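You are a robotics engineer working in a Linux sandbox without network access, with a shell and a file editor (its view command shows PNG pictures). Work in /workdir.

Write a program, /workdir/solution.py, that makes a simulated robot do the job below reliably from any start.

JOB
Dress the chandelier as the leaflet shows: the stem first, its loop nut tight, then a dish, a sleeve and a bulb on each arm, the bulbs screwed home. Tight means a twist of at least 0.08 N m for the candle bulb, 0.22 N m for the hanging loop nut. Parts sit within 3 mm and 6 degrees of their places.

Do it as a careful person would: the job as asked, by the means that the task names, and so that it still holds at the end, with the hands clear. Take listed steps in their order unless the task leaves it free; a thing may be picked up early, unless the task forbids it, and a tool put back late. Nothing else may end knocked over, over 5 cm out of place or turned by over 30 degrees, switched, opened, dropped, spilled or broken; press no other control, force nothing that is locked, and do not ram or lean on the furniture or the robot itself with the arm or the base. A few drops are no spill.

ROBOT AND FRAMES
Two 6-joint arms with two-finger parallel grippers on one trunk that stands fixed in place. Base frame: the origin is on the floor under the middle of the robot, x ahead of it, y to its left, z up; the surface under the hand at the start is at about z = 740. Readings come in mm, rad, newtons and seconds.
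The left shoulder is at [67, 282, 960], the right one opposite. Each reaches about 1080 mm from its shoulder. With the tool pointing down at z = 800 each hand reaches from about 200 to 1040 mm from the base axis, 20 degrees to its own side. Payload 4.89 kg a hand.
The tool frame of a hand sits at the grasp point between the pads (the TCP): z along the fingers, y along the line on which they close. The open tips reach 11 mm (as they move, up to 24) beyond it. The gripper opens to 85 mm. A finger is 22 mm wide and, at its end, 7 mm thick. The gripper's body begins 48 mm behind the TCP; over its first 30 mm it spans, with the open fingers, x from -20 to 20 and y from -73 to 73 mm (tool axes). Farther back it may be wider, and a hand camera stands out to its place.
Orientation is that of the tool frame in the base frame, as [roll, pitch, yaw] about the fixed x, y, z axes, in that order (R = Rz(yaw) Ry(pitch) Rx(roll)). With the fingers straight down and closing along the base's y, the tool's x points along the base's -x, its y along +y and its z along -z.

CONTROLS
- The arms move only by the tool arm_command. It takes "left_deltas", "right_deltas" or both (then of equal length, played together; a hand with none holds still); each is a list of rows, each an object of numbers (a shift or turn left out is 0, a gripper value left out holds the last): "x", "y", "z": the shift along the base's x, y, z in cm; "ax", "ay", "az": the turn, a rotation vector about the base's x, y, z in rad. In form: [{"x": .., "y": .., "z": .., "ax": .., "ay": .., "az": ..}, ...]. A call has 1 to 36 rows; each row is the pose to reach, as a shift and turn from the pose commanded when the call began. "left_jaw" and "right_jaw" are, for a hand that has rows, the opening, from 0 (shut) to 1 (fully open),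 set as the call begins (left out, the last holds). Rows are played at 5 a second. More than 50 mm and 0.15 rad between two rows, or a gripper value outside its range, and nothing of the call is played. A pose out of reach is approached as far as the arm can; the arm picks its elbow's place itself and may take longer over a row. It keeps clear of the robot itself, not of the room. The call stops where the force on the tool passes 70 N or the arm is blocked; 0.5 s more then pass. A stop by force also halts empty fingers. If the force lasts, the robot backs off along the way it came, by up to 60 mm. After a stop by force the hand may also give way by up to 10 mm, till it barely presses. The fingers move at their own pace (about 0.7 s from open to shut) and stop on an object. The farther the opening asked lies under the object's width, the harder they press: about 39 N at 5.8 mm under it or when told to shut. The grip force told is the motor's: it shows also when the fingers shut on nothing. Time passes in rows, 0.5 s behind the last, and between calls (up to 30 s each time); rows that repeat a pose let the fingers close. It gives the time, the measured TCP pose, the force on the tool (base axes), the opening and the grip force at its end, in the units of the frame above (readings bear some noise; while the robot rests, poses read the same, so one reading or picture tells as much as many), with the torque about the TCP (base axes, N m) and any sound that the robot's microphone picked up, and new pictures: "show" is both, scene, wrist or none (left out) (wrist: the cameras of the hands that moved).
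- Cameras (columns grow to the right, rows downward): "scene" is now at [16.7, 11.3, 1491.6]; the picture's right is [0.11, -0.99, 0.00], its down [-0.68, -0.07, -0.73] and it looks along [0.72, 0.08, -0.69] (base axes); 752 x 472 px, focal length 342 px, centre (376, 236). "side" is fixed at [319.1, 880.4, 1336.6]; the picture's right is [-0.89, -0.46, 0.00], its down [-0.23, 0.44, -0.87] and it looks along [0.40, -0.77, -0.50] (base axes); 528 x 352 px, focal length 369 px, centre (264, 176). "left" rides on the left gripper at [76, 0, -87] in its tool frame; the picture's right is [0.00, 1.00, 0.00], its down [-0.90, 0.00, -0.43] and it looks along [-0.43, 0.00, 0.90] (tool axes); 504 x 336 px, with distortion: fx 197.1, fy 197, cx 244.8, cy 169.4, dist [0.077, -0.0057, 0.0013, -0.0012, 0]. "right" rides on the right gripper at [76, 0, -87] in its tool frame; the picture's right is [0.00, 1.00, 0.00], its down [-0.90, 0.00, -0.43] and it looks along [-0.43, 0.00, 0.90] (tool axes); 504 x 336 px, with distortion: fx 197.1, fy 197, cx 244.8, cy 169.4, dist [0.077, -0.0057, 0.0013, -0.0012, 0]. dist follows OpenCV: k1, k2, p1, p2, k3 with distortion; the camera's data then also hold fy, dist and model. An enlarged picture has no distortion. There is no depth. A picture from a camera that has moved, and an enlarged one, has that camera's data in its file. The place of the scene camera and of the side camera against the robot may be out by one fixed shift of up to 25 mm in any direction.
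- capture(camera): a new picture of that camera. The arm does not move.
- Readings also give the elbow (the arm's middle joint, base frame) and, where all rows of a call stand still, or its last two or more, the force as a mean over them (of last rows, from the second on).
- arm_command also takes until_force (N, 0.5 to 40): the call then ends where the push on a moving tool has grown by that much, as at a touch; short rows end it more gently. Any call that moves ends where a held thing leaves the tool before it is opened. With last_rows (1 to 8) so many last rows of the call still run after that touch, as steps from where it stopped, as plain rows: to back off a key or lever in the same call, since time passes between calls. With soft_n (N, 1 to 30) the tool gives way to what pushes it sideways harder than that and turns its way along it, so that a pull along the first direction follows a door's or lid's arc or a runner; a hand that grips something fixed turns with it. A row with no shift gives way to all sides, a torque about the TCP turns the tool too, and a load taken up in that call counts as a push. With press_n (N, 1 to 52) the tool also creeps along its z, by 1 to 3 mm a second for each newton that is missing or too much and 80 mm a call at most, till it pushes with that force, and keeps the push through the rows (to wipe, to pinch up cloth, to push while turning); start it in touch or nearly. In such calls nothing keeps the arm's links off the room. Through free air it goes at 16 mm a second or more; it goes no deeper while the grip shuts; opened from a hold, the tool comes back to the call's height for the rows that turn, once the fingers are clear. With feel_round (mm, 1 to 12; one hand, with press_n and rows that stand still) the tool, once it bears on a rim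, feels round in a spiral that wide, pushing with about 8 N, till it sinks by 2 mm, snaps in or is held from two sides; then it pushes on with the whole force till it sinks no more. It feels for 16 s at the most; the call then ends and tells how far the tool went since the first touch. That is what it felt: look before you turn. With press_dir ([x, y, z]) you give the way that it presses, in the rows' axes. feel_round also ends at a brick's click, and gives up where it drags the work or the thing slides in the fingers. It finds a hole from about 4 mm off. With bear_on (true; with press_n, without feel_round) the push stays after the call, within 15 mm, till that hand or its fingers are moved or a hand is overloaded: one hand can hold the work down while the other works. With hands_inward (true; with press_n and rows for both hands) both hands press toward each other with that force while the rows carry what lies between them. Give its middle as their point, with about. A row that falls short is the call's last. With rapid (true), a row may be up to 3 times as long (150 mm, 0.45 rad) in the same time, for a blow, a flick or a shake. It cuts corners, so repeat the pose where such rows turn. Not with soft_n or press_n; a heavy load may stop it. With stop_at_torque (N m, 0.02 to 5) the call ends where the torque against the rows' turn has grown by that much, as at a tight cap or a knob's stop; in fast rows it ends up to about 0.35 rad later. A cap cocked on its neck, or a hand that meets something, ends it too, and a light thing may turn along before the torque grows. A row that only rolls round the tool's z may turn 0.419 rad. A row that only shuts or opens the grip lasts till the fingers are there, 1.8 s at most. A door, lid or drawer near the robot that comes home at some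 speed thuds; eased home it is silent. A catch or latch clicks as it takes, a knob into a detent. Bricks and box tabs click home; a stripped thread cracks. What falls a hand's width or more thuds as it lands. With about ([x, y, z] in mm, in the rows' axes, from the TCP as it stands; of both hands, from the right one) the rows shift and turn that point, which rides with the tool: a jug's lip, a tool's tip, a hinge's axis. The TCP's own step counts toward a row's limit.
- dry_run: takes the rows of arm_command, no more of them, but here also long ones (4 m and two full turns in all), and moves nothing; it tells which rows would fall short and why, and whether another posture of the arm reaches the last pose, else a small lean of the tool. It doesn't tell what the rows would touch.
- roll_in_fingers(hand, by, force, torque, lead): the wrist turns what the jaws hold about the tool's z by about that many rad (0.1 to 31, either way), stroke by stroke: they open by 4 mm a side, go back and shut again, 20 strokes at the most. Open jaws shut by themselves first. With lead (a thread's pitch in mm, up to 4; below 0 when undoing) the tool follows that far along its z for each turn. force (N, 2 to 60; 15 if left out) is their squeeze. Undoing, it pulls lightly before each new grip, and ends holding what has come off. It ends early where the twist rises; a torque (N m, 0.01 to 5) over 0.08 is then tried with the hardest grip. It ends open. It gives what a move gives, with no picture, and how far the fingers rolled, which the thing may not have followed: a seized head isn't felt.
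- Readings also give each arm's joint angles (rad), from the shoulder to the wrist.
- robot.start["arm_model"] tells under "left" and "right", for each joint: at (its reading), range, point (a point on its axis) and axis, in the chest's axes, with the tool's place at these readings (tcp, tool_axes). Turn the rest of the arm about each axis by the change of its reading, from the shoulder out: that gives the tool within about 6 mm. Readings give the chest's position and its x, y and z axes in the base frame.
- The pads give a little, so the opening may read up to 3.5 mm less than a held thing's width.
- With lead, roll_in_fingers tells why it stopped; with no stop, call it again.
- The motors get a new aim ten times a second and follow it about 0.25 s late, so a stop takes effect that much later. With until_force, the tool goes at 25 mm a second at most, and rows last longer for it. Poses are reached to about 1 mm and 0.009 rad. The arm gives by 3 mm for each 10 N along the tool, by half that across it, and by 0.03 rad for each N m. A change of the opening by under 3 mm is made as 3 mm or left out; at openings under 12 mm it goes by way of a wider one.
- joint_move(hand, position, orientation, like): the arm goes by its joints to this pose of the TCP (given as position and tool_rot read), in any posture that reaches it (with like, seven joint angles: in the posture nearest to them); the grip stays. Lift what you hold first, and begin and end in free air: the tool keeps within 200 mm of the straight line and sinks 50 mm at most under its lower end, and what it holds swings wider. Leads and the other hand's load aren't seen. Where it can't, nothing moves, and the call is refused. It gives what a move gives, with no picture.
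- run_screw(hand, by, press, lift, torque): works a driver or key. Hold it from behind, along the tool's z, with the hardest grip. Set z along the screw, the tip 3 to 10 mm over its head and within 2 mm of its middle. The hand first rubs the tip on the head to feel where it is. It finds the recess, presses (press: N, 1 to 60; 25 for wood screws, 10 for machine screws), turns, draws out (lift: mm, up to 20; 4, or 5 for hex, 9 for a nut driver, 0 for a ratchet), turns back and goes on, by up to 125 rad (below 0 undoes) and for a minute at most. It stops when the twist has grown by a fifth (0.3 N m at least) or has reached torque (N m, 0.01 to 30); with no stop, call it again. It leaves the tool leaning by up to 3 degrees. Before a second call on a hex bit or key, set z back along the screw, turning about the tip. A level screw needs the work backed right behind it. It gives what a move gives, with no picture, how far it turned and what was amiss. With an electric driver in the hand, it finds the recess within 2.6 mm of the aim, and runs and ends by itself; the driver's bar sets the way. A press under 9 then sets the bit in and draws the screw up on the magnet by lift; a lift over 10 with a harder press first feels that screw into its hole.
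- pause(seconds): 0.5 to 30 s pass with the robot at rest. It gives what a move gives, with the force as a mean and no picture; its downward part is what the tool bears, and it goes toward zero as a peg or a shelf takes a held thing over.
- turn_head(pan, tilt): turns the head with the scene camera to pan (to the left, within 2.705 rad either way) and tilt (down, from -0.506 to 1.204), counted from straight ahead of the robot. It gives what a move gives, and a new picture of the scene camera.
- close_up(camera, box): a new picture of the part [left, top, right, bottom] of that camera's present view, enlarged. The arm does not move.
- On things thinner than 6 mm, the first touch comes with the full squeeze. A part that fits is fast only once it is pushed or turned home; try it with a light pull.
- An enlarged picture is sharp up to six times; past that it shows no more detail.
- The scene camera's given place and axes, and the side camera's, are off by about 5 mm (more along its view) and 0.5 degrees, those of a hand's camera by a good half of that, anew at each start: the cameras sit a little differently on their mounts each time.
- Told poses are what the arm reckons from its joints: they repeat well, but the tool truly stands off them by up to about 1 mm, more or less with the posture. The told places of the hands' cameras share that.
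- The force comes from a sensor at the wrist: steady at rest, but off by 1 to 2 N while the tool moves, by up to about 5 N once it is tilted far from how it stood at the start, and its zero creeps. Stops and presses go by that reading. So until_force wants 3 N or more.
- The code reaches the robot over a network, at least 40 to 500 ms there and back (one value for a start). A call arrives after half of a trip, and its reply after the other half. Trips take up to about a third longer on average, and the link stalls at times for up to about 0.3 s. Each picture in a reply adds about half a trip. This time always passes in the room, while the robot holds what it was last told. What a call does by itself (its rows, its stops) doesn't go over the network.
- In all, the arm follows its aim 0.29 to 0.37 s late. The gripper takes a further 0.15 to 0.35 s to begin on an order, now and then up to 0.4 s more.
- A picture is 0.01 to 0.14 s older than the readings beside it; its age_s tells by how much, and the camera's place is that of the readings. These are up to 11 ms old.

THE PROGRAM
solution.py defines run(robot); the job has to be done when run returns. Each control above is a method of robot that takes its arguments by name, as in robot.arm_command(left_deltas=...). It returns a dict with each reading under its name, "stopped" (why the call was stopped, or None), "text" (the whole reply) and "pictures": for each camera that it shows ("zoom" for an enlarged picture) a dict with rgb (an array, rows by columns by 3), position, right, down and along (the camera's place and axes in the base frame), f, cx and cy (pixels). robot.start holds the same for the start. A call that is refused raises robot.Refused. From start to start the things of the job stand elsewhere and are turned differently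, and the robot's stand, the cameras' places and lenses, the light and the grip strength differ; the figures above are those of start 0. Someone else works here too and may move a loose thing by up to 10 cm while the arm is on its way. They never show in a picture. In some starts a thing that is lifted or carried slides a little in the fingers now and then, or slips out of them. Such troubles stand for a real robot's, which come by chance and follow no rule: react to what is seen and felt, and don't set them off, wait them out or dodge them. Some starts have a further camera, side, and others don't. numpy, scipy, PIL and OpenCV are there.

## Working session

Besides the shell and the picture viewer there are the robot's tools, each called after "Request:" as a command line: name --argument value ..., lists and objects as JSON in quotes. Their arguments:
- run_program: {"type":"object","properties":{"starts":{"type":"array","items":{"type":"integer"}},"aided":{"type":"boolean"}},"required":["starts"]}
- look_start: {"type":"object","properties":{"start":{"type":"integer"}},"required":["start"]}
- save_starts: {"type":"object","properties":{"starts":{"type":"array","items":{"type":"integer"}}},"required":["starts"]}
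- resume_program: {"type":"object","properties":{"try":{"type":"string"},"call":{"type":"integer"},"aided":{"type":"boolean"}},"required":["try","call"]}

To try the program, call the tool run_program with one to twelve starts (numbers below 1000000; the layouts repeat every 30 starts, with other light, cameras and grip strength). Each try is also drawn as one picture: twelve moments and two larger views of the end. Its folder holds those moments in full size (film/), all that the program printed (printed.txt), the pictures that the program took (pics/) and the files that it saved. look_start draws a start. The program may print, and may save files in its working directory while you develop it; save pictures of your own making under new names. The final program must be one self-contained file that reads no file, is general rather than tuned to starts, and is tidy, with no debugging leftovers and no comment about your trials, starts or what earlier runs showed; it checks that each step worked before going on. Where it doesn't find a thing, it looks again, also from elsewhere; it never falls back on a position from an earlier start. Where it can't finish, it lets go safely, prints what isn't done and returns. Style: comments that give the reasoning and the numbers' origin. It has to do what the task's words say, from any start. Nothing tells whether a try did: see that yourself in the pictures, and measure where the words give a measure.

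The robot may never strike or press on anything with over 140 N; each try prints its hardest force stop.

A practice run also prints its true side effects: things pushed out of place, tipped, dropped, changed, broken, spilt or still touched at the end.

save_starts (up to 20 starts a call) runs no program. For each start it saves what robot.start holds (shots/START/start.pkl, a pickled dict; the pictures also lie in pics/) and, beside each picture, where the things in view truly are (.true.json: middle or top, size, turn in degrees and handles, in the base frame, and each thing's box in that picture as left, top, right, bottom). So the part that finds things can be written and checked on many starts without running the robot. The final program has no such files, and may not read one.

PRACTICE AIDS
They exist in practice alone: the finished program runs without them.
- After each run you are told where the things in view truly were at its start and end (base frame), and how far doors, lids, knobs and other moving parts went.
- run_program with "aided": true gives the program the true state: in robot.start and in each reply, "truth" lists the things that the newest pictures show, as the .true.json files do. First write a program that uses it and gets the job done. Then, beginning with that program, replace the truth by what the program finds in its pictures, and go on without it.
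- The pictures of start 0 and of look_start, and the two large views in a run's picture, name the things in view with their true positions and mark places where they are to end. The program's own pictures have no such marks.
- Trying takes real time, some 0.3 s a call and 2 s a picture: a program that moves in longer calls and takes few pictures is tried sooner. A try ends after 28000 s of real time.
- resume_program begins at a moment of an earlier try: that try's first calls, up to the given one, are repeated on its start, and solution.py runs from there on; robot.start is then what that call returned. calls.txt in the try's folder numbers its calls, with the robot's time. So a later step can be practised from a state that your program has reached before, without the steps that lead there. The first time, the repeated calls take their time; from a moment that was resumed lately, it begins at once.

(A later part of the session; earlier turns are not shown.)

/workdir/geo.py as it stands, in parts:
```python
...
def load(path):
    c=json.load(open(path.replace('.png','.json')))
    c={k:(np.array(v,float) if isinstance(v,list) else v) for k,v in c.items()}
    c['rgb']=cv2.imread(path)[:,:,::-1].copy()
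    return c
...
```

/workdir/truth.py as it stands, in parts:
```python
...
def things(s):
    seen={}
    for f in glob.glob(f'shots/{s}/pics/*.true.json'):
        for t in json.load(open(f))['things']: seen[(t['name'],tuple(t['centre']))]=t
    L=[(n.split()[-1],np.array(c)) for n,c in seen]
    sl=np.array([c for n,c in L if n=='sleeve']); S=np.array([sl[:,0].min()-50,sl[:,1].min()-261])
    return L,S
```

View /workdir/v/a.png

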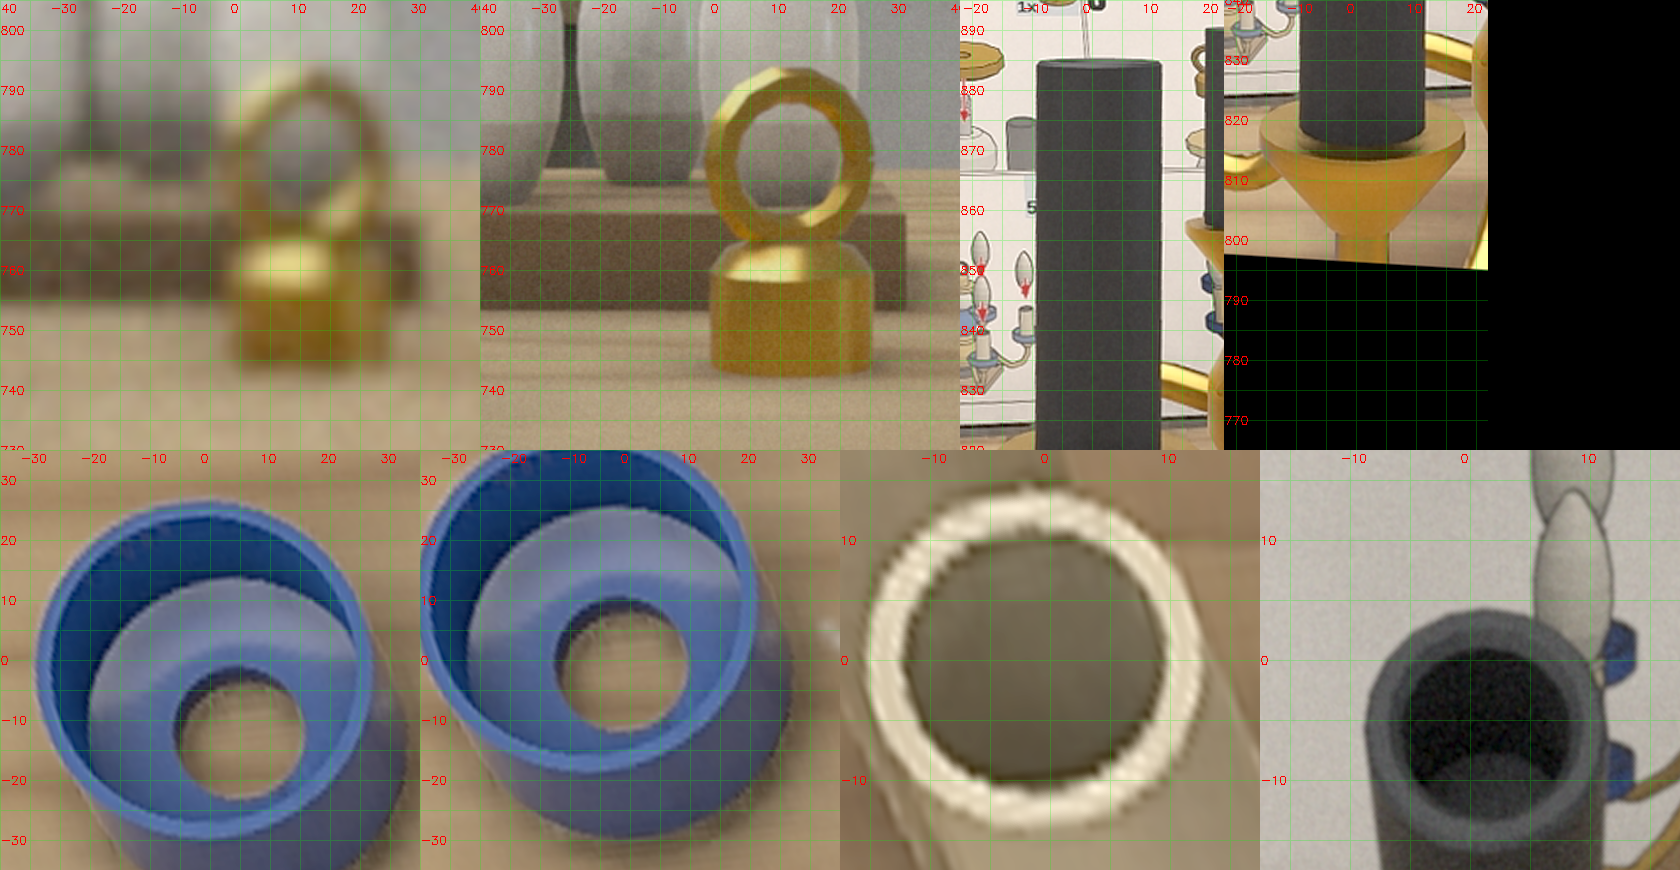

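```bash
mkdir -p /workdir/src; cd /workdir; cat > src/a_model.py <<'E'
import itertools
from dataclasses import dataclass, field

import cv2
import numpy as np
from scipy import ndimage, optimize
from scipy.spatial.transform import Rotation

UP = np.array([0.0, 0.0, 1.0])
TABLE = 740.0  # the bench top, as the task gives it

# ---------------------------------------------------------------------------
# The things. Lengths are mm, measured in enlarged side views; angles are degrees.
# ---------------------------------------------------------------------------

# Everything is a turned shape: half its section as (radius, height over its foot), anticlockwise.
SECTIONS = {
    'collar': [(5.5, 0), (22, 0), (22, 9), (17, 13), (11, 15), (5.5, 15)],
    'vase': [(5.5, 0), (14, 0), (22, 7), (27, 19), (27, 25), (21, 35), (13, 44), (12.5, 50), (14.5, 55), (5.5, 55)],
    'bead': [(5.5, 0), (11, 0), (18, 6), (21, 14), (21, 21), (18, 29), (11, 35), (5.5, 35)],
    'crown': [(5.5, 0), (16, 0), (27.2, 5), (27.2, 15), (5.5, 15)],
    'nut': [(0, 0), (13, 0), (13, 16), (7, 22), (0, 22)],
    'dish': [(11, 0), (28, 0), (28, 16), (25.5, 16), (25.5, 4), (11, 3)],
    'sleeve': [(11, 0), (14, 0), (14, 60), (11, 60)],
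    'bulb': [(0, 0), (3.5, 0), (6.5, 4), (6.5, 16.5), (9, 16.5), (13, 26), (15.5, 35), (17, 50), (16.5, 60),
             (13, 75), (7, 88), (0, 94)],
    'socket': [(0, 0), (10, 0), (10, 66), (7.4, 66), (7.4, 50), (0, 50)],
    'rod': [(0, 0), (5, 0), (5, 130.5), (4, 130.5), (4, 133), (0, 133)],
}
SECTIONS = {kind: np.array(points, float) for kind, points in SECTIONS.items()}
RADIUS = {kind: section[:, 0].max() for kind, section in SECTIONS.items()}
HEIGHT = {kind: section[:, 1].max() for kind, section in SECTIONS.items()}
LOOP_HEIGHT, LOOP_RADIUS, LOOP_WIRE = 36.5, 12.0, 2.5  # the ring on the nut: its middle, centre line and wire
# Where the pads take each part: at its widest; a sleeve near its top, so that they stay over the dish.
GRIP_HEIGHT = {'collar': 6, 'vase': 22, 'bead': 17.5, 'crown': 10, 'nut': 9, 'dish': 10, 'sleeve': 46, 'bulb': 52}
# The frame, over the bench: five sockets on a circle round the rod.
ARM_RADIUS, SOCKET_FOOT, ROD_FOOT = 125.0, 78.0, 80.0
SOCKET_TOP = SOCKET_FOOT + HEIGHT['socket']
# Sleeves and bulbs wait in racks; their feet are this far over the bench.
RACK_FOOT = {'sleeve': 8.0, 'bulb': 3.5}


def heading(angle):
    a = np.radians(angle)
    return np.stack([np.cos(a), np.sin(a), 0 * a], -1)


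def unit(v):
    return v / np.linalg.norm(v, axis=-1, keepdims=True)


@dataclass(eq=False)
class Thing:
    kind: str
    foot: np.ndarray  # the middle of its underside
    axis: np.ndarray = field(default_factory=UP.copy)
    loop: float = 0.0  # heading of the plane of the nut's ring
    score: float = 0.0

    def at(self, height):
        return self.foot + height * self.axis

    def balls(self):
        """Spheres (x, y, z, radius) that fill the thing, for when it is carried."""
        radius, height = RADIUS[self.kind], HEIGHT[self.kind] + 29 * (self.kind == 'nut')
        if height > 2 * radius - 10:
            return np.array([[*self.at(h), radius] for h in np.linspace(radius - 3, height - radius + 3, 4)])
        rim = (radius - 6) * heading(np.arange(0, 360, 30.0))
        return np.c_[self.at(height / 2) + rim, np.full(len(rim), height / 2)]

    def posts(self):
        """Upright cylinders (x, y, radius, bottom, top) that enclose the thing."""
        x, y, z = self.foot
        if self.axis[2] < 0.9:
            return [(*b[:2], b[3], b[2] - b[3], b[2] + b[3]) for b in self.balls()]
        slabs = {'bulb': [(17, 68), (14, 82), (9, 94)], 'vase': [(27, 35), (21, 44), (14.5, 55)],
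                 'nut': [(14.5, 51)]}.get(self.kind, [(RADIUS[self.kind], HEIGHT[self.kind])])
        return [(x, y, radius, z, z + top) for radius, top in slabs]


@dataclass
class Frame:
    base: np.ndarray  # where the rod's axis meets the bench
    yaw: float

    def rod(self):
        return Thing('rod', self.base + ROD_FOOT * UP)

    def socket(self, arm):
        return Thing('socket', self.base + ARM_RADIUS * heading(self.yaw + 72.0 * arm) + SOCKET_FOOT * UP)

    def posts(self):
        """The frame without its rod and sockets: base plate, ball, and each arm's tube and cup."""
        x, y, z = self.base
        posts = [(x, y, 85, z, z + 12), (x, y, 35, z, z + ROD_FOOT)]
        tube = [(45, 6, 43, 60), (60, 7, 45, 62), (75, 8, 35, 58), (90, 8, 20, 45), (105, 8, 18, 32),
                (117, 7, 22, 45), (125, 6, 30, 64), (125, 11, 62, 70), (125, 17, 69, SOCKET_FOOT)]
        for arm in range(5):
            for out, radius, bottom, top in tube:
                posts.append((*(self.base + out * heading(self.yaw + 72.0 * arm))[:2], radius, z + bottom, z + top))
        return posts


# ---------------------------------------------------------------------------
# The hand. A pose is (x, y, z, azimuth, tilt): the jaws close along a level line, the camera is on
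# the side that the azimuth names, and the fingers lean that way by the tilt.
# ---------------------------------------------------------------------------

CAMERA = np.array([76.0, 0.0, -87.0])  # in the tool's frame
PAD_HALF_WIDTH, PAD_LENGTH, FULL_OPENING = 11.0, 37.5, 85.0


def tool_axes(pose):
    pose = np.asarray(pose, float)
    h, t = heading(pose[..., 3]), np.radians(pose[..., 4:5])
    x, z = h * np.cos(t) + UP * np.sin(t), h * np.sin(t) - UP * np.cos(t)
    return np.stack([x, np.cross(z, x), z], -1)


def shifted(pose, up=0.0, ahead=0.0):
    return np.r_[pose[:3] + up * UP + ahead * heading(pose[3]), pose[3:]]


def fingertip(opening):
    """How far the tips reach beyond the TCP: the fingers swing forward as they close."""
    return float(np.interp(opening, [0, 30, 44, 56, 70, 85], [24, 23.5, 22.5, 20.5, 17, 11]))


def hand_balls(opening):
    """Spheres (x, y, z, radius) in the tool's frame that fill the gripper, from enlarged pictures of it."""
    tip, half = fingertip(opening), opening / 2
    side = [(x, half + 4, tip - back, 4) for x in (-7, 0, 7) for back in (4.5, 12, 20, 28, 35)]
    side += [(0, half + 7, tip - back, 7) for back in (18, 30)]
    for s in np.linspace(0, 1, 4):
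        side += [(x, half + 6 + s * (7 - half), tip - 44 - s * (36 + tip), 8) for x in (-12, 12)]
        side += [(x, half + 23 + s * (37 - half), tip - 48 - s * (30 + tip), 8) for x in (-7, 7)]
    side += [(-10, 12, -58, 10), (10, 12, -58, 10), (0, 24, -78, 20), (-42, 10, -92, 17), (-42, 10, -108, 17)]
    middle = [(81, 0, -98, 19), (52, 0, -110, 10)] + [(0, 0, -back, 39) for back in range(125, 243, 29)]
    middle += [(*(30 * heading(a))[:2], -106, 9) for a in range(0, 360, 45)]
    return np.array(side + [(x, -y, z, r) for x, y, z, r in side] + middle, float)


def grip_pose(thing, azimuth, tilt):
    """The pose in which the pads lie on the middle of an upright part, with their corners just off the bench."""
    sin, cos = np.sin(np.radians(tilt)), np.cos(np.radians(tilt))
    tip, grip = fingertip(2 * RADIUS[thing.kind]), GRIP_HEIGHT[thing.kind]
    rise = max(grip + 9, tip * cos + PAD_HALF_WIDTH * sin + 1)
    depth = rise - grip
    nearest = (depth * sin - PAD_HALF_WIDTH) / cos
    farthest = min((depth * sin + PAD_HALF_WIDTH) / cos, (tip - depth * cos) / max(sin, 1e-6))
    return shifted(np.r_[thing.foot, azimuth, tilt], rise, -(nearest + farthest) / 2)


def gaps(balls, posts):
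    """The least distance from each set of spheres (sets, n, 4) to any upright cylinder."""
    low, high = balls[..., :3].min((0, 1)) - 110, balls[..., :3].max((0, 1)) + 110
    posts = posts[(posts[:, :2] + posts[:, 2:3] > low[:2]).all(1) & (posts[:, :2] - posts[:, 2:3] < high[:2]).all(1)]
    if not len(posts):
        return np.full(len(balls), 60.0)
    x, y, z, radius = (balls[..., i, None].astype('f4') for i in range(4))
    px, py, pr, bottom, top = posts.T.astype('f4')
    out, over = np.sqrt((x - px) ** 2 + (y - py) ** 2) - pr, np.maximum(bottom - z, z - top)
    distance = np.sqrt(np.maximum(out, 0) ** 2 + np.maximum(over, 0) ** 2) + np.minimum(np.maximum(out, over), 0)
    return (distance - radius).min((1, 2))


def between(way, step=15.0, turn=8.0):
    """Poses along straight lines through the given ones."""
    poses = [way[0]]
    for a, b in zip(way, way[1:]):
        count = int(max(np.linalg.norm((b - a)[:3]) / step, np.abs(b - a)[3:].max() / turn)) + 1
        poses += list(np.linspace(a, b, count + 1)[1:])
    return np.array(poses)


class Trouble(Exception):
    """A step did not work; the caller looks again and tries anew."""


class Hand:
    MAX_ROWS = 36

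    def __init__(self, robot, name):
        self.robot, self.name = robot, name
        self.side = 1 if name == 'left' else -1
        self.reading = robot.start
        self.load = None  # (kind, foot, axis) of what it holds, in the tool's frame
        self.camera_shift, self.camera_turn = np.zeros(3), np.zeros(3)
        model = robot.start['arm_model'][name]
        chest = np.array(robot.start['chest axes']).T
        point = np.array(model['point']) @ chest.T + robot.start['chest position']
        axis = np.array(model['axis']) @ chest.T
        tcp = chest @ model['tcp'] + robot.start['chest position']
        self.shoulder = point[0]
        self.arm_length = sum(np.linalg.norm(np.cross(point[j] - point[i], axis[1])) for i, j in ((1, 3), (3, 4)))
        self.wrist_aside = (point[6] - point[0]) @ axis[1]
        self.wrist_step = (point[6] - point[4]) @ axis[5] * np.sign((point[6] - point[4]) @ axis[5])
        self.tool_length = abs((tcp - point[5]) @ axis[6])

    # -- readings

    def read(self, what):
        return np.array(self.reading[f'{self.name}_{what}'], float)

    @property
    def axes(self):
        return Rotation.from_euler('xyz', self.read('tool_rot')).as_matrix()

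    @property
    def opening(self):
        return float(self.read('gripper_width'))

    @property
    def pose(self):
        """The azimuth is counted on from the arm's own heading, so that it never passes the last joint's end."""
        axes, position = self.axes, self.read('position')
        ahead = np.cross(UP, axes[:, 1])
        azimuth = np.degrees(np.arctan2(ahead[1], ahead[0]))
        pose = np.r_[position, azimuth, np.degrees(np.arctan2(axes[:, 2] @ ahead, -axes[2, 2]))]
        plane = self.wrist(pose)[0]
        pose[3] = plane - self.side * ((self.side * (plane - azimuth)) % 360)
        return pose

    def held(self):
        kind, foot, axis = self.load
        return Thing(kind, self.read('position') + self.axes @ foot, self.axes @ axis)

    def holds(self, thing):
        self.load = thing.kind, self.axes.T @ (thing.foot - self.read('position')), self.axes.T @ thing.axis

    # -- what the arm can do

    def wrist(self, poses):
        """Heading of the arm's plane, that plane's normal, the wrist's middle and the axis of the fifth joint."""
        along = tool_axes(poses)[..., 2]
        middle = poses[..., :3] - self.tool_length * along
        x, y = middle[..., 0] - self.shoulder[0], middle[..., 1] - self.shoulder[1]
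        plane = np.degrees(np.arctan2(y, x) - np.arcsin(self.wrist_aside / np.hypot(x, y)))
        normal = heading(plane + 90)
        return plane, normal, middle, unit(np.cross(along, normal))

    def reaches(self, poses, spare=6.0):
        """Whether the elbow stays bent and the last joint stays off its ends (they are 5 degrees off the plane)."""
        plane, normal, middle, fifth = self.wrist(poses)
        span = np.linalg.norm(np.cross(middle - self.wrist_step * fifth - self.shoulder, normal), axis=-1)
        turned = self.side * (plane - poses[..., 3])
        roll = np.degrees(np.arccos(np.clip((tool_axes(poses)[..., 0] * fifth).sum(-1), -1, 1)))
        return (span < self.arm_length - spare) & (turned > 0) & (turned < 360) & (roll > 9)

    def clearance(self, poses, posts, opening, load=None):
        """For each pose, the least gap between these cylinders and the hand, the wrist and a carried thing."""
        balls = hand_balls(opening)
        if load:
            kind, foot, axis = load
            carried = Thing(kind, np.zeros(3), UP).balls()
            upright = Rotation.align_vectors([axis], [UP])[0]
            balls = np.r_[balls, np.c_[foot + upright.apply(carried[:, :3]), carried[:, 3]]]
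        centres = poses[:, None, :3] + np.einsum('pij,bj->pbi', tool_axes(poses), balls[:, :3])
        _, normal, middle, fifth = self.wrist(poses)
        # The wrist's housings are about 84 mm thick and hang low behind a leaning hand.
        wrist = np.stack([middle - out * fifth + aside * self.side * normal for out, aside in
                          ((-20, 0), (50, 0), (122, 0), (100, 45), (100, 90), (100, 130))], 1)
        radii = np.r_[balls[:, 3], np.full(wrist.shape[1], 43.0)]
        centres = np.concatenate([centres, wrist], 1)
        return gaps(np.dstack([centres, np.tile(radii, (len(poses), 1))]), posts)

    # -- moving

    def call(self, control, **arguments):
        self.reading = getattr(self.robot, control)(**arguments)
        return self.reading

    def play(self, poses, opening=None, **options):
        """Run through the poses, one a row. Returns why the robot stopped, or None."""
        if opening is not None:
            options[f'{self.name}_jaw'] = float(np.clip(opening / FULL_OPENING, 0, 1))
        show = options.pop('show', 'none')
        for first in range(0, len(poses), self.MAX_ROWS):
            part = np.array(poses[first:first + self.MAX_ROWS])
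            turns = Rotation.from_matrix(tool_axes(part) @ self.axes.T).as_rotvec()
            steps = np.c_[(part[:, :3] - self.read('position')) / 10, turns]
            options[f'{self.name}_deltas'] = [dict(zip(('x', 'y', 'z', 'ax', 'ay', 'az'), row)) for row in steps.tolist()]
            last = first + self.MAX_ROWS >= len(poses)
            if self.call('arm_command', show=show if last else 'none', **options)['stopped']:
                break
        return self.reading['stopped']

    def move(self, *way, step=40.0, turn=7.5, wait=0, settle=1, **options):
        """Straight lines through the poses, begun and ended with half steps so that the corners stay sharp."""
        here = self.pose
        poses = [here] * wait
        for goal in way:
            change = goal - here
            angle = np.hypot(*change[3:])
            length = max(np.linalg.norm(change[:3]) / step, angle / turn)
            if length > 1:
                weights = np.r_[0.5, np.ones(int(np.ceil(length - 1))), 0.5]
                poses += [here + share * change for share in np.cumsum(weights) / weights.sum()]
            elif length > 0.01:
                poses.append(goal)
            here = goal
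        return self.play(poses + [here] * max(settle, not poses), **options)

    def route(self, goal, posts, opening, margin=20.0):
        """The shortest clear way up, across (perhaps by a point to one side) and down."""
        start = self.pose
        ends = self.clearance(np.array([start, goal]), posts, opening, self.load)
        options = []
        for rise, aside, back in itertools.product(range(0, 241, 30), (0, -70, 70, -140, 140), (0, 50)):
            height = max(start[2], goal[2]) + rise
            first, last = shifted(start, height - start[2]), shifted(goal, height - goal[2])
            for pose, end in ((first, start), (last, goal)):
                if pose[2] > end[2] + 1:  # at full stretch the hand can rise only if it also draws in
                    pose[:2] -= back * unit(pose[:2] - self.shoulder[:2])
            via = (first + last) / 2
            via[:2] += aside * unit(np.cross(UP, (last - first)[:3] + 1e-3))[:2]
            way = [start, first] + [via] * (aside != 0) + [last, goal]
            options.append((sum(np.linalg.norm((b - a)[:3]) for a, b in zip(way, way[1:])) + back, way))
        best = None
        for _, way in sorted(options, key=lambda option: option[0]):
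            poses = between(way, 20.0, 12.0)
            if not self.reaches(poses[1:], spare=3.0).all():
                continue
            # The ends may be tight; the room asked for grows with the distance from them.
            wanted = np.minimum.reduce([np.full(len(poses), margin)] + [
                gap - 2 + 0.08 * np.linalg.norm(poses[:, :3] - end[:3], axis=1) for gap, end in zip(ends, (start, goal))])
            short = (wanted - self.clearance(poses, posts, opening, self.load)).max()
            if short <= 0:
                return way[1:]
            if best is None or short < best[0]:
                best = short, way[1:]
        if best is None or best[0] > 8:
            raise Trouble(f'no clear way for the {self.name} hand')
        return best[1]
E
cat > src/dev0.py <<'E'

import pickle, time
np.set_printoptions(precision=1, suppress=True, linewidth=200)
def run(robot):
    T0=time.time()
    H={n:Hand(robot,n) for n in('left','right')}
    print([(h.arm_length,h.wrist_aside,h.wrist_step,h.tool_length) for h in H.values()])
    data=[]
    def keep(tag,h,pics,**k):
        for p in pics: p['rgb']=cv2.imencode('.png',p['rgb'])[1]
        data.append(dict(tag=tag,hand=h.name,pics=pics,pose=h.pose,axes=h.axes,opening=h.opening,**k))
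    def zoom(h,box): return robot.close_up(camera=h.name,box=box)['pictures']['zoom']
    th=[Thing(t['name'].split()[-1],np.array([*t['centre'][:2],t['foot_top_z'][0]])) for t in robot.start['truth']]
    sl=np.array([t.foot for t in th if t.kind=='sleeve']); fr=Frame(np.array([sl[:,0].min()-50,sl[:,1].min()-261,740.]),0.)
    th+=[Thing('bulb',fr.base+[x,y,3.5]) for x,y in((50,-389),(110,-293),(110,-357))]
    posts=np.array(sum([t.posts() for t in th+[fr.rod()]+[fr.socket(k) for k in range(5)]],fr.posts()))
    for h in H.values():
        h.move(np.array([680,h.side*300,1100,-h.side*25,20.]))
        print(h.name,h.pose,h.reading['t'],h.reading['stopped'],time.time()-T0)
        keep('survey',h,[zoom(h,[u,v,u+210,v+140]) for u in(35,245) for v in(0,140)])
        keep('fingers',h,[zoom(h,[119,168,371,336])])
    h=H['left']
    g=np.r_[fr.base+[-40,20,320],-35,30]
    h.move(*h.route(g,posts,85),show='wrist'); print(h.pose,g)
    keep('frame',h,[h.reading['pictures'][h.name],zoom(h,[77,20,413,244])])
    for h,kinds in((H['left'],('dish','sleeve')),(H['right'],('collar','vase','bead','crown','bulb'))):
        for kind in kinds:
            t=min([t for t in th if t.kind==kind],key=lambda t:np.linalg.norm(t.foot-fr.base))
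            w=2*RADIUS[kind]+16
            c=[shifted(grip_pose(t,-h.side*a,40),55) for a in range(0,100,10)]
            c=np.array([p for p in c if h.reaches(p)])
            g=c[np.argmax(np.minimum(h.clearance(c,posts,w),20)-.01*np.arange(len(c)))]
            t1=time.time(); way=h.route(g,posts,w); t1=time.time()-t1
            h.move(*way,opening=w,show='wrist'); print(kind,h.pose,g,h.reading['t'],h.reading['stopped'],t1,time.time()-T0)
            keep('hover',h,[h.reading['pictures'][h.name]],kind=kind,foot=t.foot)
        if h.name=='left': h.move(*h.route(np.array([600,400,1050,-25,20.]),posts,w))
    pickle.dump(dict(data=data,things=[(t.kind,t.foot) for t in th],base=fr.base),open('data.pkl','wb'))
    print('real',time.time()-T0)
E
cat src/a_model.py src/dev0.py > solution.py; python3 - <<'E'
import pickle,types,numpy as np
exec(open('solution.py').read())
st=pickle.load(open('shots/1/start.pkl','rb')); r=types.SimpleNamespace(start=st)
for n in('left','right'):
    h=Hand(r,n); print(h.arm_length,h.wrist_aside,h.wrist_step,h.tool_length,h.pose,h.reaches(h.pose))
for k in GRIP_HEIGHT: print(k,grip_pose(Thing(k,np.zeros(3)),0,40),grip_pose(Thing(k,np.zeros(3)),0,30),grip_pose(Thing(k,np.zeros(3)),0,0))
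E
```

```text
816.9136984489064 -133.97802143648002 100.02726599635196 242.05069999211213 [ 637.7  380.2 1124.1 -180.     0. ] True
817.0259250785429 134.12889146061917 99.94694600749276 241.99421001507346 [ 520.2 -207.8 1117.1  179.9   -0. ] True
collar [-6.9  0.  25.3  0.  40. ] [-4.6  0.  26.   0.  30. ] [ 0.   0.  23.5  0.   0. ]
vase [-7.4  0.  31.   0.  40. ] [-5.2  0.  31.   0.  30. ] [ 0.  0. 31.  0.  0.]
bead [-7.6  0.  26.5  0.  40. ] [-5.2  0.  26.5  0.  30. ] [ 0.   0.  26.5  0.   0. ]
crown [-6.5  0.  24.   0.  40. ] [-6.1  0.  24.5  0.  30. ] [ 0.   0.  21.8  0.   0. ]
nut [-8.1  0.  26.1  0.  40. ] [-6.9  0.  26.9  0.  30. ] [ 0.   0.  24.6  0.   0. ]
dish [-6.3  0.  23.8  0.  40. ] [-5.9  0.  24.3  0.  30. ] [ 0.   0.  21.5  0.   0. ]
sleeve [-7.6  0.  55.   0.  40. ] [-5.2  0.  55.   0.  30. ] [ 0.  0. 55.  0.  0.]
bulb [-7.6  0.  61.   0.  40. ] [-5.2  0.  61.   0.  30. ] [ 0.  0. 61.  0.  0.]
```

Request:
run_program --starts '[0,2,4,11,21,25]' --aided true

```text
start 0: the program ran to its end; ended at 43 s after 22 calls; force stops 0; side effects: none; picture: runs/007_start0/film.png
truly, at the start (base frame, mm): blue drip dish middle [787.0, 199.0, 748.0], turned -70.0 degrees; candle sleeve middle [840.0, 469.0, 778.0], turned -90.0 degrees; blue drip dish middle [668.0, 270.0, 748.0], turned -115.0 degrees; candle sleeve middle [840.0, 405.0, 778.0], turned -90.0 degrees; blue drip dish middle [653.0, 506.0, 748.0], turned -92.0 degrees; candle sleeve middle [840.0, 341.0, 778.0], turned -90.0 degrees; blue drip dish middle [760.0, 322.0, 748.0], turned -67.0 degrees; candle sleeve middle [900.0, 437.0, 778.0], turned -90.0 degrees; blue drip dish middle [658.0, 367.0, 748.0], turned -92.0 degrees; candle sleeve middle [900.0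, 373.0, 778.0], turned -90.0 degrees; brass collar middle [660.0, -113.0, 747.0], turned -93.0 degrees; blue pottery vase middle [676.0, -215.0, 767.0], turned -77.0 degrees; white china bead middle [687.0, -356.0, 757.0], turned -99.0 degrees; brass crown middle [761.0, -126.0, 748.0], turned -90.0 degrees; candle bulb middle [840.0, -181.0, 791.0], turned -90.0 degrees; candle bulb middle [840.0, -245.0, 791.0], turned -90.0 degrees
truly, at the end (base frame, mm): blue drip dish middle [787.0, 199.0, 748.0], turned -70.0 degrees; candle sleeve middle [840.0, 469.0, 778.0], turned -90.0 degrees; blue drip dish middle [668.0, 270.0, 748.0], turned -115.0 degrees; candle sleeve middle [840.0, 405.0, 778.0], turned -90.0 degrees; blue drip dish middle [653.0, 506.0, 748.0], turned -92.0 degrees; candle sleeve middle [840.0, 341.0, 778.0], turned -90.0 degrees; blue drip dish middle [760.0, 322.0, 748.0], turned -67.0 degrees; candle sleeve middle [900.0, 437.0, 778.0], turned -90.0 degrees; blue drip dish middle [658.0, 367.0, 748.0], turned -92.0 degrees; candle sleeve middle [900.0, 373.0, 778.0], turned -90.0 degrees; brass collar middle [660.0, -113.0, 747.0], turned -93.0 degrees; blue pottery vase middle [676.0, -215.0, 767.0], turned -77.0 degrees; white china bead middle [687.0, -356.0, 757.0], turned -99.0 degrees; brass crown middle [761.0, -126.0, 748.0], turned -90.0 degrees; candle bulb middle [840.0, -181.0, 791.0], turned -90.0 degrees; candle bulb middle [840.0, -245.0, 791.0], turned -90.0 degrees
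[(np.float64(816.9352308850324), np.float64(-133.96336143413438), np.float64(100.02431599748805), np.float64(242.0606099936975)), (np.float64(817.0418723756493), np.float64(134.1771414683392), np.float64(99.9352060136064), np.float64(242.05376002460147))]
left [ 679.9  299.7 1099.8  -24.9   20. ] 5.5 None 5.440594911575317
right [ 680.2 -299.5 1100.7   24.9   20.2] 12.7 None 16.63774538040161
[ 750.   100.2 1060.4  -35.2   30.1] [ 750.  100. 1060.  -35.   30.]
dish [781.  202.5 818.9 -29.9  39.6] [781.5 202.2 818.8 -30.   40. ] 21.1 None 0.015332937240600586 33.28265905380249
sleeve [833.1 342.7 858.1 -10.2  40.2] [832.6 342.3 858.  -10.   40. ] 23.7 None 0.014357328414916992 37.48252725601196
collar [ 653.3 -116.8  820.1   30.2   39.7] [ 654.  -116.5  820.3   30.    40. ] 31.8 None 0.01678633689880371 48.885085105895996
vase [ 669.5 -217.5  825.7   20.    40.2] [ 669.  -217.5  826.    20.    40. ] 34.3 None 0.014189958572387695 52.937275409698486
bead [ 679.7 -356.9  821.8   10.1   39.7] [ 679.6 -357.3  821.5   10.    40. ] 37.0 None 0.01691412925720215 57.56412649154663
crown [ 755.4 -129.4  818.7   29.7   40.3] [ 755.4 -129.3  819.    30.    40. ] 40.0 None 0.01939105987548828 61.881702184677124
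bulb [ 832.9 -183.8  859.4   20.5   39.8] [ 832.9 -183.6  859.    20.    40. ] 42.9 None 0.014825582504272461 66.03293561935425
real 66.04783582687378

start 2: the program ran to its end; ended at 47 s after 22 calls; force stops 0; side effects: none; picture: runs/007_start2/film.png
truly, at the start (base frame, mm): blue drip dish middle [722.0, 208.0, 748.0], turned -66.0 degrees; candle sleeve middle [890.0, 419.0, 778.0], turned -90.0 degrees; blue drip dish middle [709.0, 337.0, 748.0], turned -108.0 degrees; candle sleeve middle [890.0, 355.0, 778.0], turned -90.0 degrees; blue drip dish middle [817.0, 478.0, 748.0], turned -62.0 degrees; candle sleeve middle [890.0, 291.0, 778.0], turned -90.0 degrees; blue drip dish middle [820.0, 183.0, 748.0], turned -69.0 degrees; candle sleeve middle [950.0, 387.0, 778.0], turned -90.0 degrees; blue drip dish middle [821.0, 371.0, 748.0], turned -91.0 degrees; candle sleeve middle [950.0, 323.0, 778.0], turned -90.0 degrees; brass collar middle [836.0, -101.0, 747.0], turned -79.0 degrees; blue pottery vase middle [732.0, -269.0, 767.0], turned -93.0 degrees; white china bead middle [790.0, -375.0, 757.0], turned -113.0 degrees; brass crown middle [816.0, -221.0, 748.0], turned -92.0 degrees; candle bulb middle [890.0, -231.0, 791.0], turned -90.0 degrees; candle bulb middle [890.0, -295.0, 791.0], turned -90.0 degrees
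truly, at the end (base frame, mm): blue drip dish middle [722.0, 208.0, 748.0], turned -66.0 degrees; candle sleeve middle [890.0, 419.0, 778.0], turned -90.0 degrees; blue drip dish middle [709.0, 337.0, 748.0], turned -108.0 degrees; candle sleeve middle [890.0, 355.0, 778.0], turned -90.0 degrees; blue drip dish middle [817.0, 478.0, 748.0], turned -62.0 degrees; candle sleeve middle [890.0, 291.0, 778.0], turned -90.0 degrees; blue drip dish middle [820.0, 183.0, 748.0], turned -69.0 degrees; candle sleeve middle [950.0, 387.0, 778.0], turned -90.0 degrees; blue drip dish middle [821.0, 371.0, 748.0], turned -91.0 degrees; candle sleeve middle [950.0, 323.0, 778.0], turned -90.0 degrees; brass collar middle [836.0, -101.0, 747.0], turned -79.0 degrees; blue pottery vase middle [732.0, -269.0, 767.0], turned -93.0 degrees; white china bead middle [790.0, -375.0, 757.0], turned -113.0 degrees; brass crown middle [816.0, -221.0, 748.0], turned -92.0 degrees; candle bulb middle [890.0, -231.0, 791.0], turned -90.0 degrees; candle bulb middle [890.0, -295.0, 791.0], turned -90.0 degrees
[(np.float64(816.9750967605786), np.float64(-133.98792143806398), np.float64(100.02788601564798), np.float64(242.0663400106144)), (np.float64(816.9900964983347), np.float64(134.02701144431845), np.float64(99.95859599977277), np.float64(242.0355300056848))]
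left [ 680.2  300.1 1100.   -25.1   20.2] 5.5 None 4.080567359924316
right [ 679.9 -299.3 1099.6   25.1   20.2] 13.8 None 15.80811858177185
[ 800.1   49.9 1060.4  -34.9   29.8] [ 800.   50. 1060.  -35.   30.]
dish [813.7 185.5 818.3 -20.1  40.1] [814.  185.2 818.8 -20.   40. ] 24.1 None 0.015221357345581055 34.46030592918396
sleeve [882.9 292.6 858.7  -9.7  39.8] [882.6 292.3 858.  -10.   40. ] 26.8 None 0.013874530792236328 38.558305740356445
collar [ 830.3 -105.   820.7   29.9   39.7] [ 830.  -104.5  820.3   30.    40. ] 35.6 None 0.018670320510864258 49.77784204483032
vase [ 724.7 -271.9  826.4   20.1   40.3] [ 725.  -271.5  826.    20.    40. ] 38.6 None 0.028334856033325195 54.78701329231262
bead [ 782.4 -376.   821.3   10.    39.7] [ 782.6 -376.3  821.5   10.    40. ] 41.3 None 0.02717900276184082 58.798001289367676
crown [ 810.7 -223.1  818.9   19.7   39.9] [ 809.9 -223.2  819.    20.    40. ] 43.9 None 0.022689342498779297 62.861069679260254
bulb [ 883.  -233.9  858.9   20.2   40.2] [ 882.9 -233.6  859.    20.    40. ] 46.7 None 0.023430347442626953 66.79775261878967
real 66.81639266014099

start 4: the program ran to its end; ended at 39 s after 22 calls; force stops 0; side effects: none; picture: runs/007_start4/film.png
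truly, at the start (base frame, mm): blue drip dish middle [759.0, 208.0, 748.0], turned -122.0 degrees; candle sleeve middle [890.0, 419.0, 778.0], turned -90.0 degrees; blue drip dish middle [712.0, 319.0, 748.0], turned -86.0 degrees; candle sleeve middle [890.0, 355.0, 778.0], turned -90.0 degrees; blue drip dish middle [732.0, 470.0, 748.0], turned -62.0 degrees; candle sleeve middle [890.0, 291.0, 778.0], turned -90.0 degrees; blue drip dish middle [873.0, 207.0, 748.0], turned -86.0 degrees; candle sleeve middle [950.0, 387.0, 778.0], turned -90.0 degrees; blue drip dish middle [808.0, 338.0, 748.0], turned -71.0 degrees; candle sleeve middle [950.0, 323.0, 778.0], turned -90.0 degrees; brass collar middle [682.0, -195.0, 747.0], turned -111.0 degrees; blue pottery vase middle [703.0, -269.0, 767.0], turned -94.0 degrees; white china bead middle [796.0, -398.0, 757.0], turned -117.0 degrees; brass crown middle [865.0, -130.0, 748.0], turned -64.0 degrees; candle bulb middle [890.0, -231.0, 791.0], turned -90.0 degrees; candle bulb middle [890.0, -295.0, 791.0], turned -90.0 degrees
truly, at the end (base frame, mm): blue drip dish middle [759.0, 208.0, 748.0], turned -122.0 degrees; candle sleeve middle [890.0, 419.0, 778.0], turned -90.0 degrees; blue drip dish middle [712.0, 319.0, 748.0], turned -86.0 degrees; candle sleeve middle [890.0, 355.0, 778.0], turned -90.0 degrees; blue drip dish middle [732.0, 470.0, 748.0], turned -62.0 degrees; candle sleeve middle [890.0, 291.0, 778.0], turned -90.0 degrees; blue drip dish middle [873.0, 207.0, 748.0], turned -86.0 degrees; candle sleeve middle [950.0, 387.0, 778.0], turned -90.0 degrees; blue drip dish middle [808.0, 338.0, 748.0], turned -71.0 degrees; candle sleeve middle [950.0, 323.0, 778.0], turned -90.0 degrees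; brass collar middle [682.0, -195.0, 747.0], turned -111.0 degrees; blue pottery vase middle [689.0, -330.0, 767.0], turned -90.0 degrees; white china bead middle [796.0, -398.0, 757.0], turned -117.0 degrees; brass crown middle [865.0, -130.0, 748.0], turned -64.0 degrees; candle bulb middle [890.0, -231.0, 791.0], turned -90.0 degrees; candle bulb middle [890.0, -295.0, 791.0], turned -90.0 degrees
[(np.float64(816.8905993661068), np.float64(-134.06012144961602), np.float64(100.08451599267849), np.float64(242.06927997908485)), (np.float64(817.0449611352562), np.float64(134.15410146465283), np.float64(99.95524600082882), np.float64(242.0536900085904))]
left [ 679.9  300.2 1100.7  -24.9   20.1] 5.3 None 4.711847305297852
right [ 680.3 -299.  1099.7   25.3   19.9] 11.1 None 14.473556518554688
[ 800.1   49.6 1059.1  -34.8   29.6] [ 800.   50. 1060.  -35.   30.]
dish [869.  212.2 819.  -49.9  40.1] [868.9 211.9 818.8 -50.   40. ] 18.5 None 0.020598411560058594 30.188976049423218
sleeve [882.3 292.  858.2 -10.3  40.1] [882.6 292.3 858.  -10.   40. ] 21.0 None 0.02187824249267578 34.216782093048096
collar [ 675.6 -198.   820.5   19.6   40.1] [ 675.5 -197.4  820.3   20.    40. ] 28.2 None 0.013517379760742188 43.81926989555359
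vase [ 695.7 -271.8  825.8   20.1   39.8] [ 696.  -271.5  826.    20.    40. ] 30.2 None 0.016278743743896484 47.242860555648804
bead [ 788.  -399.3  821.4   10.3   40.4] [ 788.6 -399.3  821.5   10.    40. ] 32.5 None 0.017990827560424805 51.7821249961853
crown [ 862.2 -134.8  819.6   59.7   39.7] [ 861.7 -135.6  819.    60.    40. ] 35.9 None 0.028751850128173828 57.347355127334595
bulb [ 882.8 -234.6  858.8   20.    40.2] [ 882.9 -233.6  859.    20.    40. ] 39.0 None 0.020389795303344727 61.83287739753723
real 61.85693717002869

start 11: the program ran to its end; ended at 40 s after 22 calls; force stops 0; side effects: none; picture: runs/007_start11/film.png
truly, at the start (base frame, mm): blue drip dish middle [788.0, 210.0, 748.0], turned -80.0 degrees; candle sleeve middle [890.0, 419.0, 778.0], turned -90.0 degrees; blue drip dish middle [696.0, 267.0, 748.0], turned -97.0 degrees; candle sleeve middle [890.0, 355.0, 778.0], turned -90.0 degrees; blue drip dish middle [692.0, 435.0, 748.0], turned -86.0 degrees; candle sleeve middle [890.0, 291.0, 778.0], turned -90.0 degrees; blue drip dish middle [882.0, 186.0, 748.0], turned -89.0 degrees; candle sleeve middle [950.0, 387.0, 778.0], turned -90.0 degrees; blue drip dish middle [782.0, 379.0, 748.0], turned -89.0 degrees; candle sleeve middle [950.0, 323.0, 778.0], turned -90.0 degrees; brass collar middle [799.0, -178.0, 747.0], turned -68.0 degrees; blue pottery vase middle [693.0, -276.0, 767.0], turned -89.0 degrees; white china bead middle [738.0, -393.0, 757.0], turned -104.0 degrees; brass crown middle [798.0, -274.0, 748.0], turned -73.0 degrees; candle bulb middle [890.0, -231.0, 791.0], turned -90.0 degrees; candle bulb middle [890.0, -295.0, 791.0], turned -90.0 degrees
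truly, at the end (base frame, mm): blue drip dish middle [788.0, 210.0, 748.0], turned -80.0 degrees; candle sleeve middle [890.0, 419.0, 778.0], turned -90.0 degrees; blue drip dish middle [696.0, 267.0, 748.0], turned -97.0 degrees; candle sleeve middle [890.0, 355.0, 778.0], turned -90.0 degrees; blue drip dish middle [692.0, 435.0, 748.0], turned -86.0 degrees; candle sleeve middle [890.0, 291.0, 778.0], turned -90.0 degrees; blue drip dish middle [882.0, 186.0, 748.0], turned -89.0 degrees; candle sleeve middle [950.0, 387.0, 778.0], turned -90.0 degrees; blue drip dish middle [782.0, 379.0, 748.0], turned -89.0 degrees; candle sleeve middle [950.0, 323.0, 778.0], turned -90.0 degrees; brass collar middle [799.0, -178.0, 747.0], turned -68.0 degrees; blue pottery vase middle [693.0, -276.0, 767.0], turned -89.0 degrees; white china bead middle [738.0, -393.0, 757.0], turned -104.0 degrees; brass crown middle [798.0, -274.0, 748.0], turned -73.0 degrees; candle bulb middle [890.0, -231.0, 791.0], turned -90.0 degrees; candle bulb middle [890.0, -295.0, 791.0], turned -90.0 degrees
[(np.float64(817.0046059617422), np.float64(-133.9865414378432), np.float64(99.95391599422234), np.float64(242.0062100009936)), (np.float64(817.0439547978984), np.float64(133.88151142103843), np.float64(99.99438597667672), np.float64(242.05902997744485))]
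left [ 679.2  300.6 1099.5  -25.1   20. ] 5.3 None 5.372346639633179
right [ 679.8 -299.8 1100.4   25.1   20.1] 11.4 None 15.983776807785034
[ 800.7   49.5 1060.3  -35.1   30.1] [ 800.   50. 1060.  -35.   30.]
dish [880.5 192.5 819.1 -79.7  39.9] [880.9 192.2 818.8 -80.   40. ] 19.3 None 0.016811370849609375 31.7439227104187
sleeve [883.  292.2 858.4 -10.2  40.3] [882.6 292.3 858.  -10.   40. ] 22.7 None 0.015298128128051758 36.82865285873413
collar [ 792.7 -180.2  820.1   20.    39.8] [ 792.5 -180.4  820.3   20.    40. ] 30.5 None 0.016295433044433594 45.900294065475464
vase [ 685.9 -278.1  825.9   10.    40. ] [ 685.7 -277.3  826.    10.    40. ] 33.3 None 0.01688528060913086 49.490275382995605
bead [ 729.5 -392.4  821.3    0.2   40. ] [ 730.4 -393.   821.5    0.    40. ] 35.6 None 0.017079830169677734 53.03464150428772
crown [ 792.8 -276.   819.4   19.8   40. ] [ 791.9 -276.2  819.    20.    40. ] 37.8 None 0.013621330261230469 56.06607103347778
bulb [ 882.9 -233.5  858.8   19.8   39.9] [ 882.9 -233.6  859.    20.    40. ] 39.8 None 0.013150691986083984 58.90244746208191
real 58.917171478271484

start 21: the program ran to its end; ended at 41 s after 22 calls; force stops 0; side effects: none; picture: runs/007_start21/film.png
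truly, at the start (base frame, mm): blue drip dish middle [842.0, 197.0, 748.0], turned -127.0 degrees; candle sleeve middle [890.0, 419.0, 778.0], turned -90.0 degrees; blue drip dish middle [718.0, 300.0, 748.0], turned -80.0 degrees; candle sleeve middle [890.0, 355.0, 778.0], turned -90.0 degrees; blue drip dish middle [798.0, 485.0, 748.0], turned -122.0 degrees; candle sleeve middle [890.0, 291.0, 778.0], turned -90.0 degrees; blue drip dish middle [811.0, 288.0, 748.0], turned -97.0 degrees; candle sleeve middle [950.0, 387.0, 778.0], turned -90.0 degrees; blue drip dish middle [772.0, 378.0, 748.0], turned -88.0 degrees; candle sleeve middle [950.0, 323.0, 778.0], turned -90.0 degrees; brass collar middle [762.0, -185.0, 747.0], turned -111.0 degrees; blue pottery vase middle [691.0, -268.0, 767.0], turned -99.0 degrees; white china bead middle [841.0, -423.0, 757.0], turned -91.0 degrees; brass crown middle [923.0, -95.0, 748.0], turned -94.0 degrees; candle bulb middle [890.0, -231.0, 791.0], turned -90.0 degrees; candle bulb middle [890.0, -295.0, 791.0], turned -90.0 degrees
truly, at the end (base frame, mm): blue drip dish middle [842.0, 197.0, 748.0], turned -127.0 degrees; candle sleeve middle [890.0, 419.0, 778.0], turned -90.0 degrees; blue drip dish middle [718.0, 300.0, 748.0], turned -80.0 degrees; candle sleeve middle [890.0, 355.0, 778.0], turned -90.0 degrees; blue drip dish middle [798.0, 485.0, 748.0], turned -122.0 degrees; candle sleeve middle [890.0, 291.0, 778.0], turned -90.0 degrees; blue drip dish middle [811.0, 288.0, 748.0], turned -97.0 degrees; candle sleeve middle [950.0, 387.0, 778.0], turned -90.0 degrees; blue drip dish middle [772.0, 378.0, 748.0], turned -88.0 degrees; candle sleeve middle [950.0, 323.0, 778.0], turned -90.0 degrees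; brass collar middle [762.0, -185.0, 747.0], turned -111.0 degrees; blue pottery vase middle [691.0, -268.0, 767.0], turned -99.0 degrees; white china bead middle [841.0, -423.0, 757.0], turned -91.0 degrees; brass crown middle [923.0, -95.0, 748.0], turned -94.0 degrees; candle bulb middle [890.0, -231.0, 791.0], turned -90.0 degrees; candle bulb middle [890.0, -295.0, 791.0], turned -90.0 degrees
[(np.float64(816.9465876789236), np.float64(-134.1222614595584), np.float64(99.9526160115967), np.float64(242.0173900187825)), (np.float64(816.9653885583837), np.float64(134.0445014471168), np.float64(99.95077600012156), np.float64(242.0516200082592))]
left [ 679.9  300.6 1100.4  -24.8   20.2] 5.3 None 4.577948570251465
right [ 680.1 -299.7 1100.4   25.    19.8] 11.0 None 14.137766599655151
[ 799.9   49.7 1060.   -34.9   29.8] [ 800.   50. 1060.  -35.   30.]
dish [836.3 199.5 818.3 -20.3  40. ] [836.  199.2 818.8 -20.   40. ] 18.2 None 0.018634796142578125 28.903406620025635
sleeve [882.4 292.6 857.9 -10.   39.9] [882.6 292.3 858.  -10.   40. ] 20.1 None 0.014503955841064453 32.22808265686035
collar [ 756.  -187.8  820.3   20.1   40.2] [ 755.5 -187.4  820.3   20.    40. ] 27.7 None 0.018108367919921875 42.7790002822876
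vase [ 683.6 -270.3  825.5   20.1   40.2] [ 684.  -270.5  826.    20.    40. ] 29.7 None 0.020068883895874023 45.774258613586426
bead [ 833.2 -423.3  822.    -0.2   39.6] [ 833.4 -423.   821.5    0.    40. ] 32.4 None 0.017786264419555664 50.9568989276886
crown [ 908.1 -108.9  816.6   93.7   39.9] [ 923.  -101.5  819.    90.    40. ] 36.8 None 0.047228097915649414 57.19529104232788
bulb [ 898.  -225.7  861.5   16.4   40.5] [ 882.9 -233.6  859.    20.    40. ] 40.5 None 0.01836085319519043 62.29742240905762
real 62.314088106155396

start 25: the program ran to its end; ended at 50 s after 22 calls; force stops 0; side effects: none; picture: runs/007_start25/film.png
truly, at the start (base frame, mm): blue drip dish middle [724.0, 88.0, 748.0], turned -64.0 degrees; candle sleeve middle [840.0, 369.0, 778.0], turned -90.0 degrees; blue drip dish middle [645.0, 251.0, 748.0], turned -100.0 degrees; candle sleeve middle [840.0, 305.0, 778.0], turned -90.0 degrees; blue drip dish middle [720.0, 429.0, 748.0], turned -93.0 degrees; candle sleeve middle [840.0, 241.0, 778.0], turned -90.0 degrees; blue drip dish middle [755.0, 234.0, 748.0], turned -105.0 degrees; candle sleeve middle [900.0, 337.0, 778.0], turned -90.0 degrees; blue drip dish middle [749.0, 331.0, 748.0], turned -82.0 degrees; candle sleeve middle [900.0, 273.0, 778.0], turned -90.0 degrees; brass collar middle [698.0, -166.0, 747.0], turned -60.0 degrees; blue pottery vase middle [677.0, -334.0, 767.0], turned -106.0 degrees; white china bead middle [624.0, -423.0, 757.0], turned -104.0 degrees; brass crown middle [827.0, -181.0, 748.0], turned -66.0 degrees; candle bulb middle [840.0, -281.0, 791.0], turned -90.0 degrees; candle bulb middle [840.0, -345.0, 791.0], turned -90.0 degrees
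truly, at the end (base frame, mm): blue drip dish middle [724.0, 88.0, 748.0], turned -64.0 degrees; candle sleeve middle [840.0, 369.0, 778.0], turned -90.0 degrees; blue drip dish middle [645.0, 251.0, 748.0], turned -100.0 degrees; candle sleeve middle [840.0, 305.0, 778.0], turned -90.0 degrees; blue drip dish middle [720.0, 429.0, 748.0], turned -93.0 degrees; candle sleeve middle [840.0, 241.0, 778.0], turned -90.0 degrees; blue drip dish middle [755.0, 234.0, 748.0], turned -105.0 degrees; candle sleeve middle [900.0, 337.0, 778.0], turned -90.0 degrees; blue drip dish middle [749.0, 331.0, 748.0], turned -82.0 degrees; candle sleeve middle [900.0, 273.0, 778.0], turned -90.0 degrees; brass collar middle [698.0, -166.0, 747.0], turned -60.0 degrees; blue pottery vase middle [677.0, -334.0, 767.0], turned -106.0 degrees; white china bead middle [624.0, -423.0, 757.0], turned -104.0 degrees; brass crown middle [827.0, -181.0, 748.0], turned -66.0 degrees; candle bulb middle [840.0, -281.0, 791.0], turned -90.0 degrees; candle bulb middle [840.0, -345.0, 791.0], turned -90.0 degrees
[(np.float64(817.1449493727387), np.float64(-134.0344414455072), np.float64(99.93119599378885), np.float64(242.0276700044272)), (np.float64(817.0107922372405), np.float64(134.11639145861923), np.float64(99.93081600011676), np.float64(242.06950001112))]
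left [ 679.7  300.5 1100.3  -24.8   20.1] 5.5 None 5.025114297866821
right [ 679.9 -299.7 1100.    24.9   20. ] 13.4 None 18.070069074630737
[ 749.8   -0.6 1059.8  -34.9   29.7] [ 750.    0. 1060.  -35.   30.]
dish [723.9  94.5 818.5 -90.2  40.2] [724.   94.3 818.8 -90.   40. ] 24.4 None 0.035469770431518555 37.28648829460144
sleeve [833.5 243.9 858.1 -19.8  39.9] [832.9 243.6 858.  -20.   40. ] 28.2 None 0.016872167587280273 42.11967325210571
collar [ 692.8 -170.2  820.6   40.    39.8] [ 692.7 -170.4  820.3   40.    40. ] 36.3 None 0.017670154571533203 51.81977438926697
vase [ 670.3 -335.4  825.7   10.2   40.2] [ 669.7 -335.3  826.    10.    40. ] 39.5 None 0.02009272575378418 55.881596326828
bead [ 615.2 -422.8  821.6    0.1   40.3] [ 616.4 -423.   821.5    0.    40. ] 42.1 None 0.02810049057006836 59.80052423477173
crown [ 825.2 -187.5  819.    69.8   39.6] [ 824.8 -187.1  819.    70.    40. ] 46.0 None 0.023649215698242188 64.27322006225586
bulb [ 833.  -282.2  859.     9.8   40. ] [ 832.6 -282.3  859.    10.    40. ] 50.0 None 0.015988588333129883 69.3282368183136
real 69.34440732002258
```

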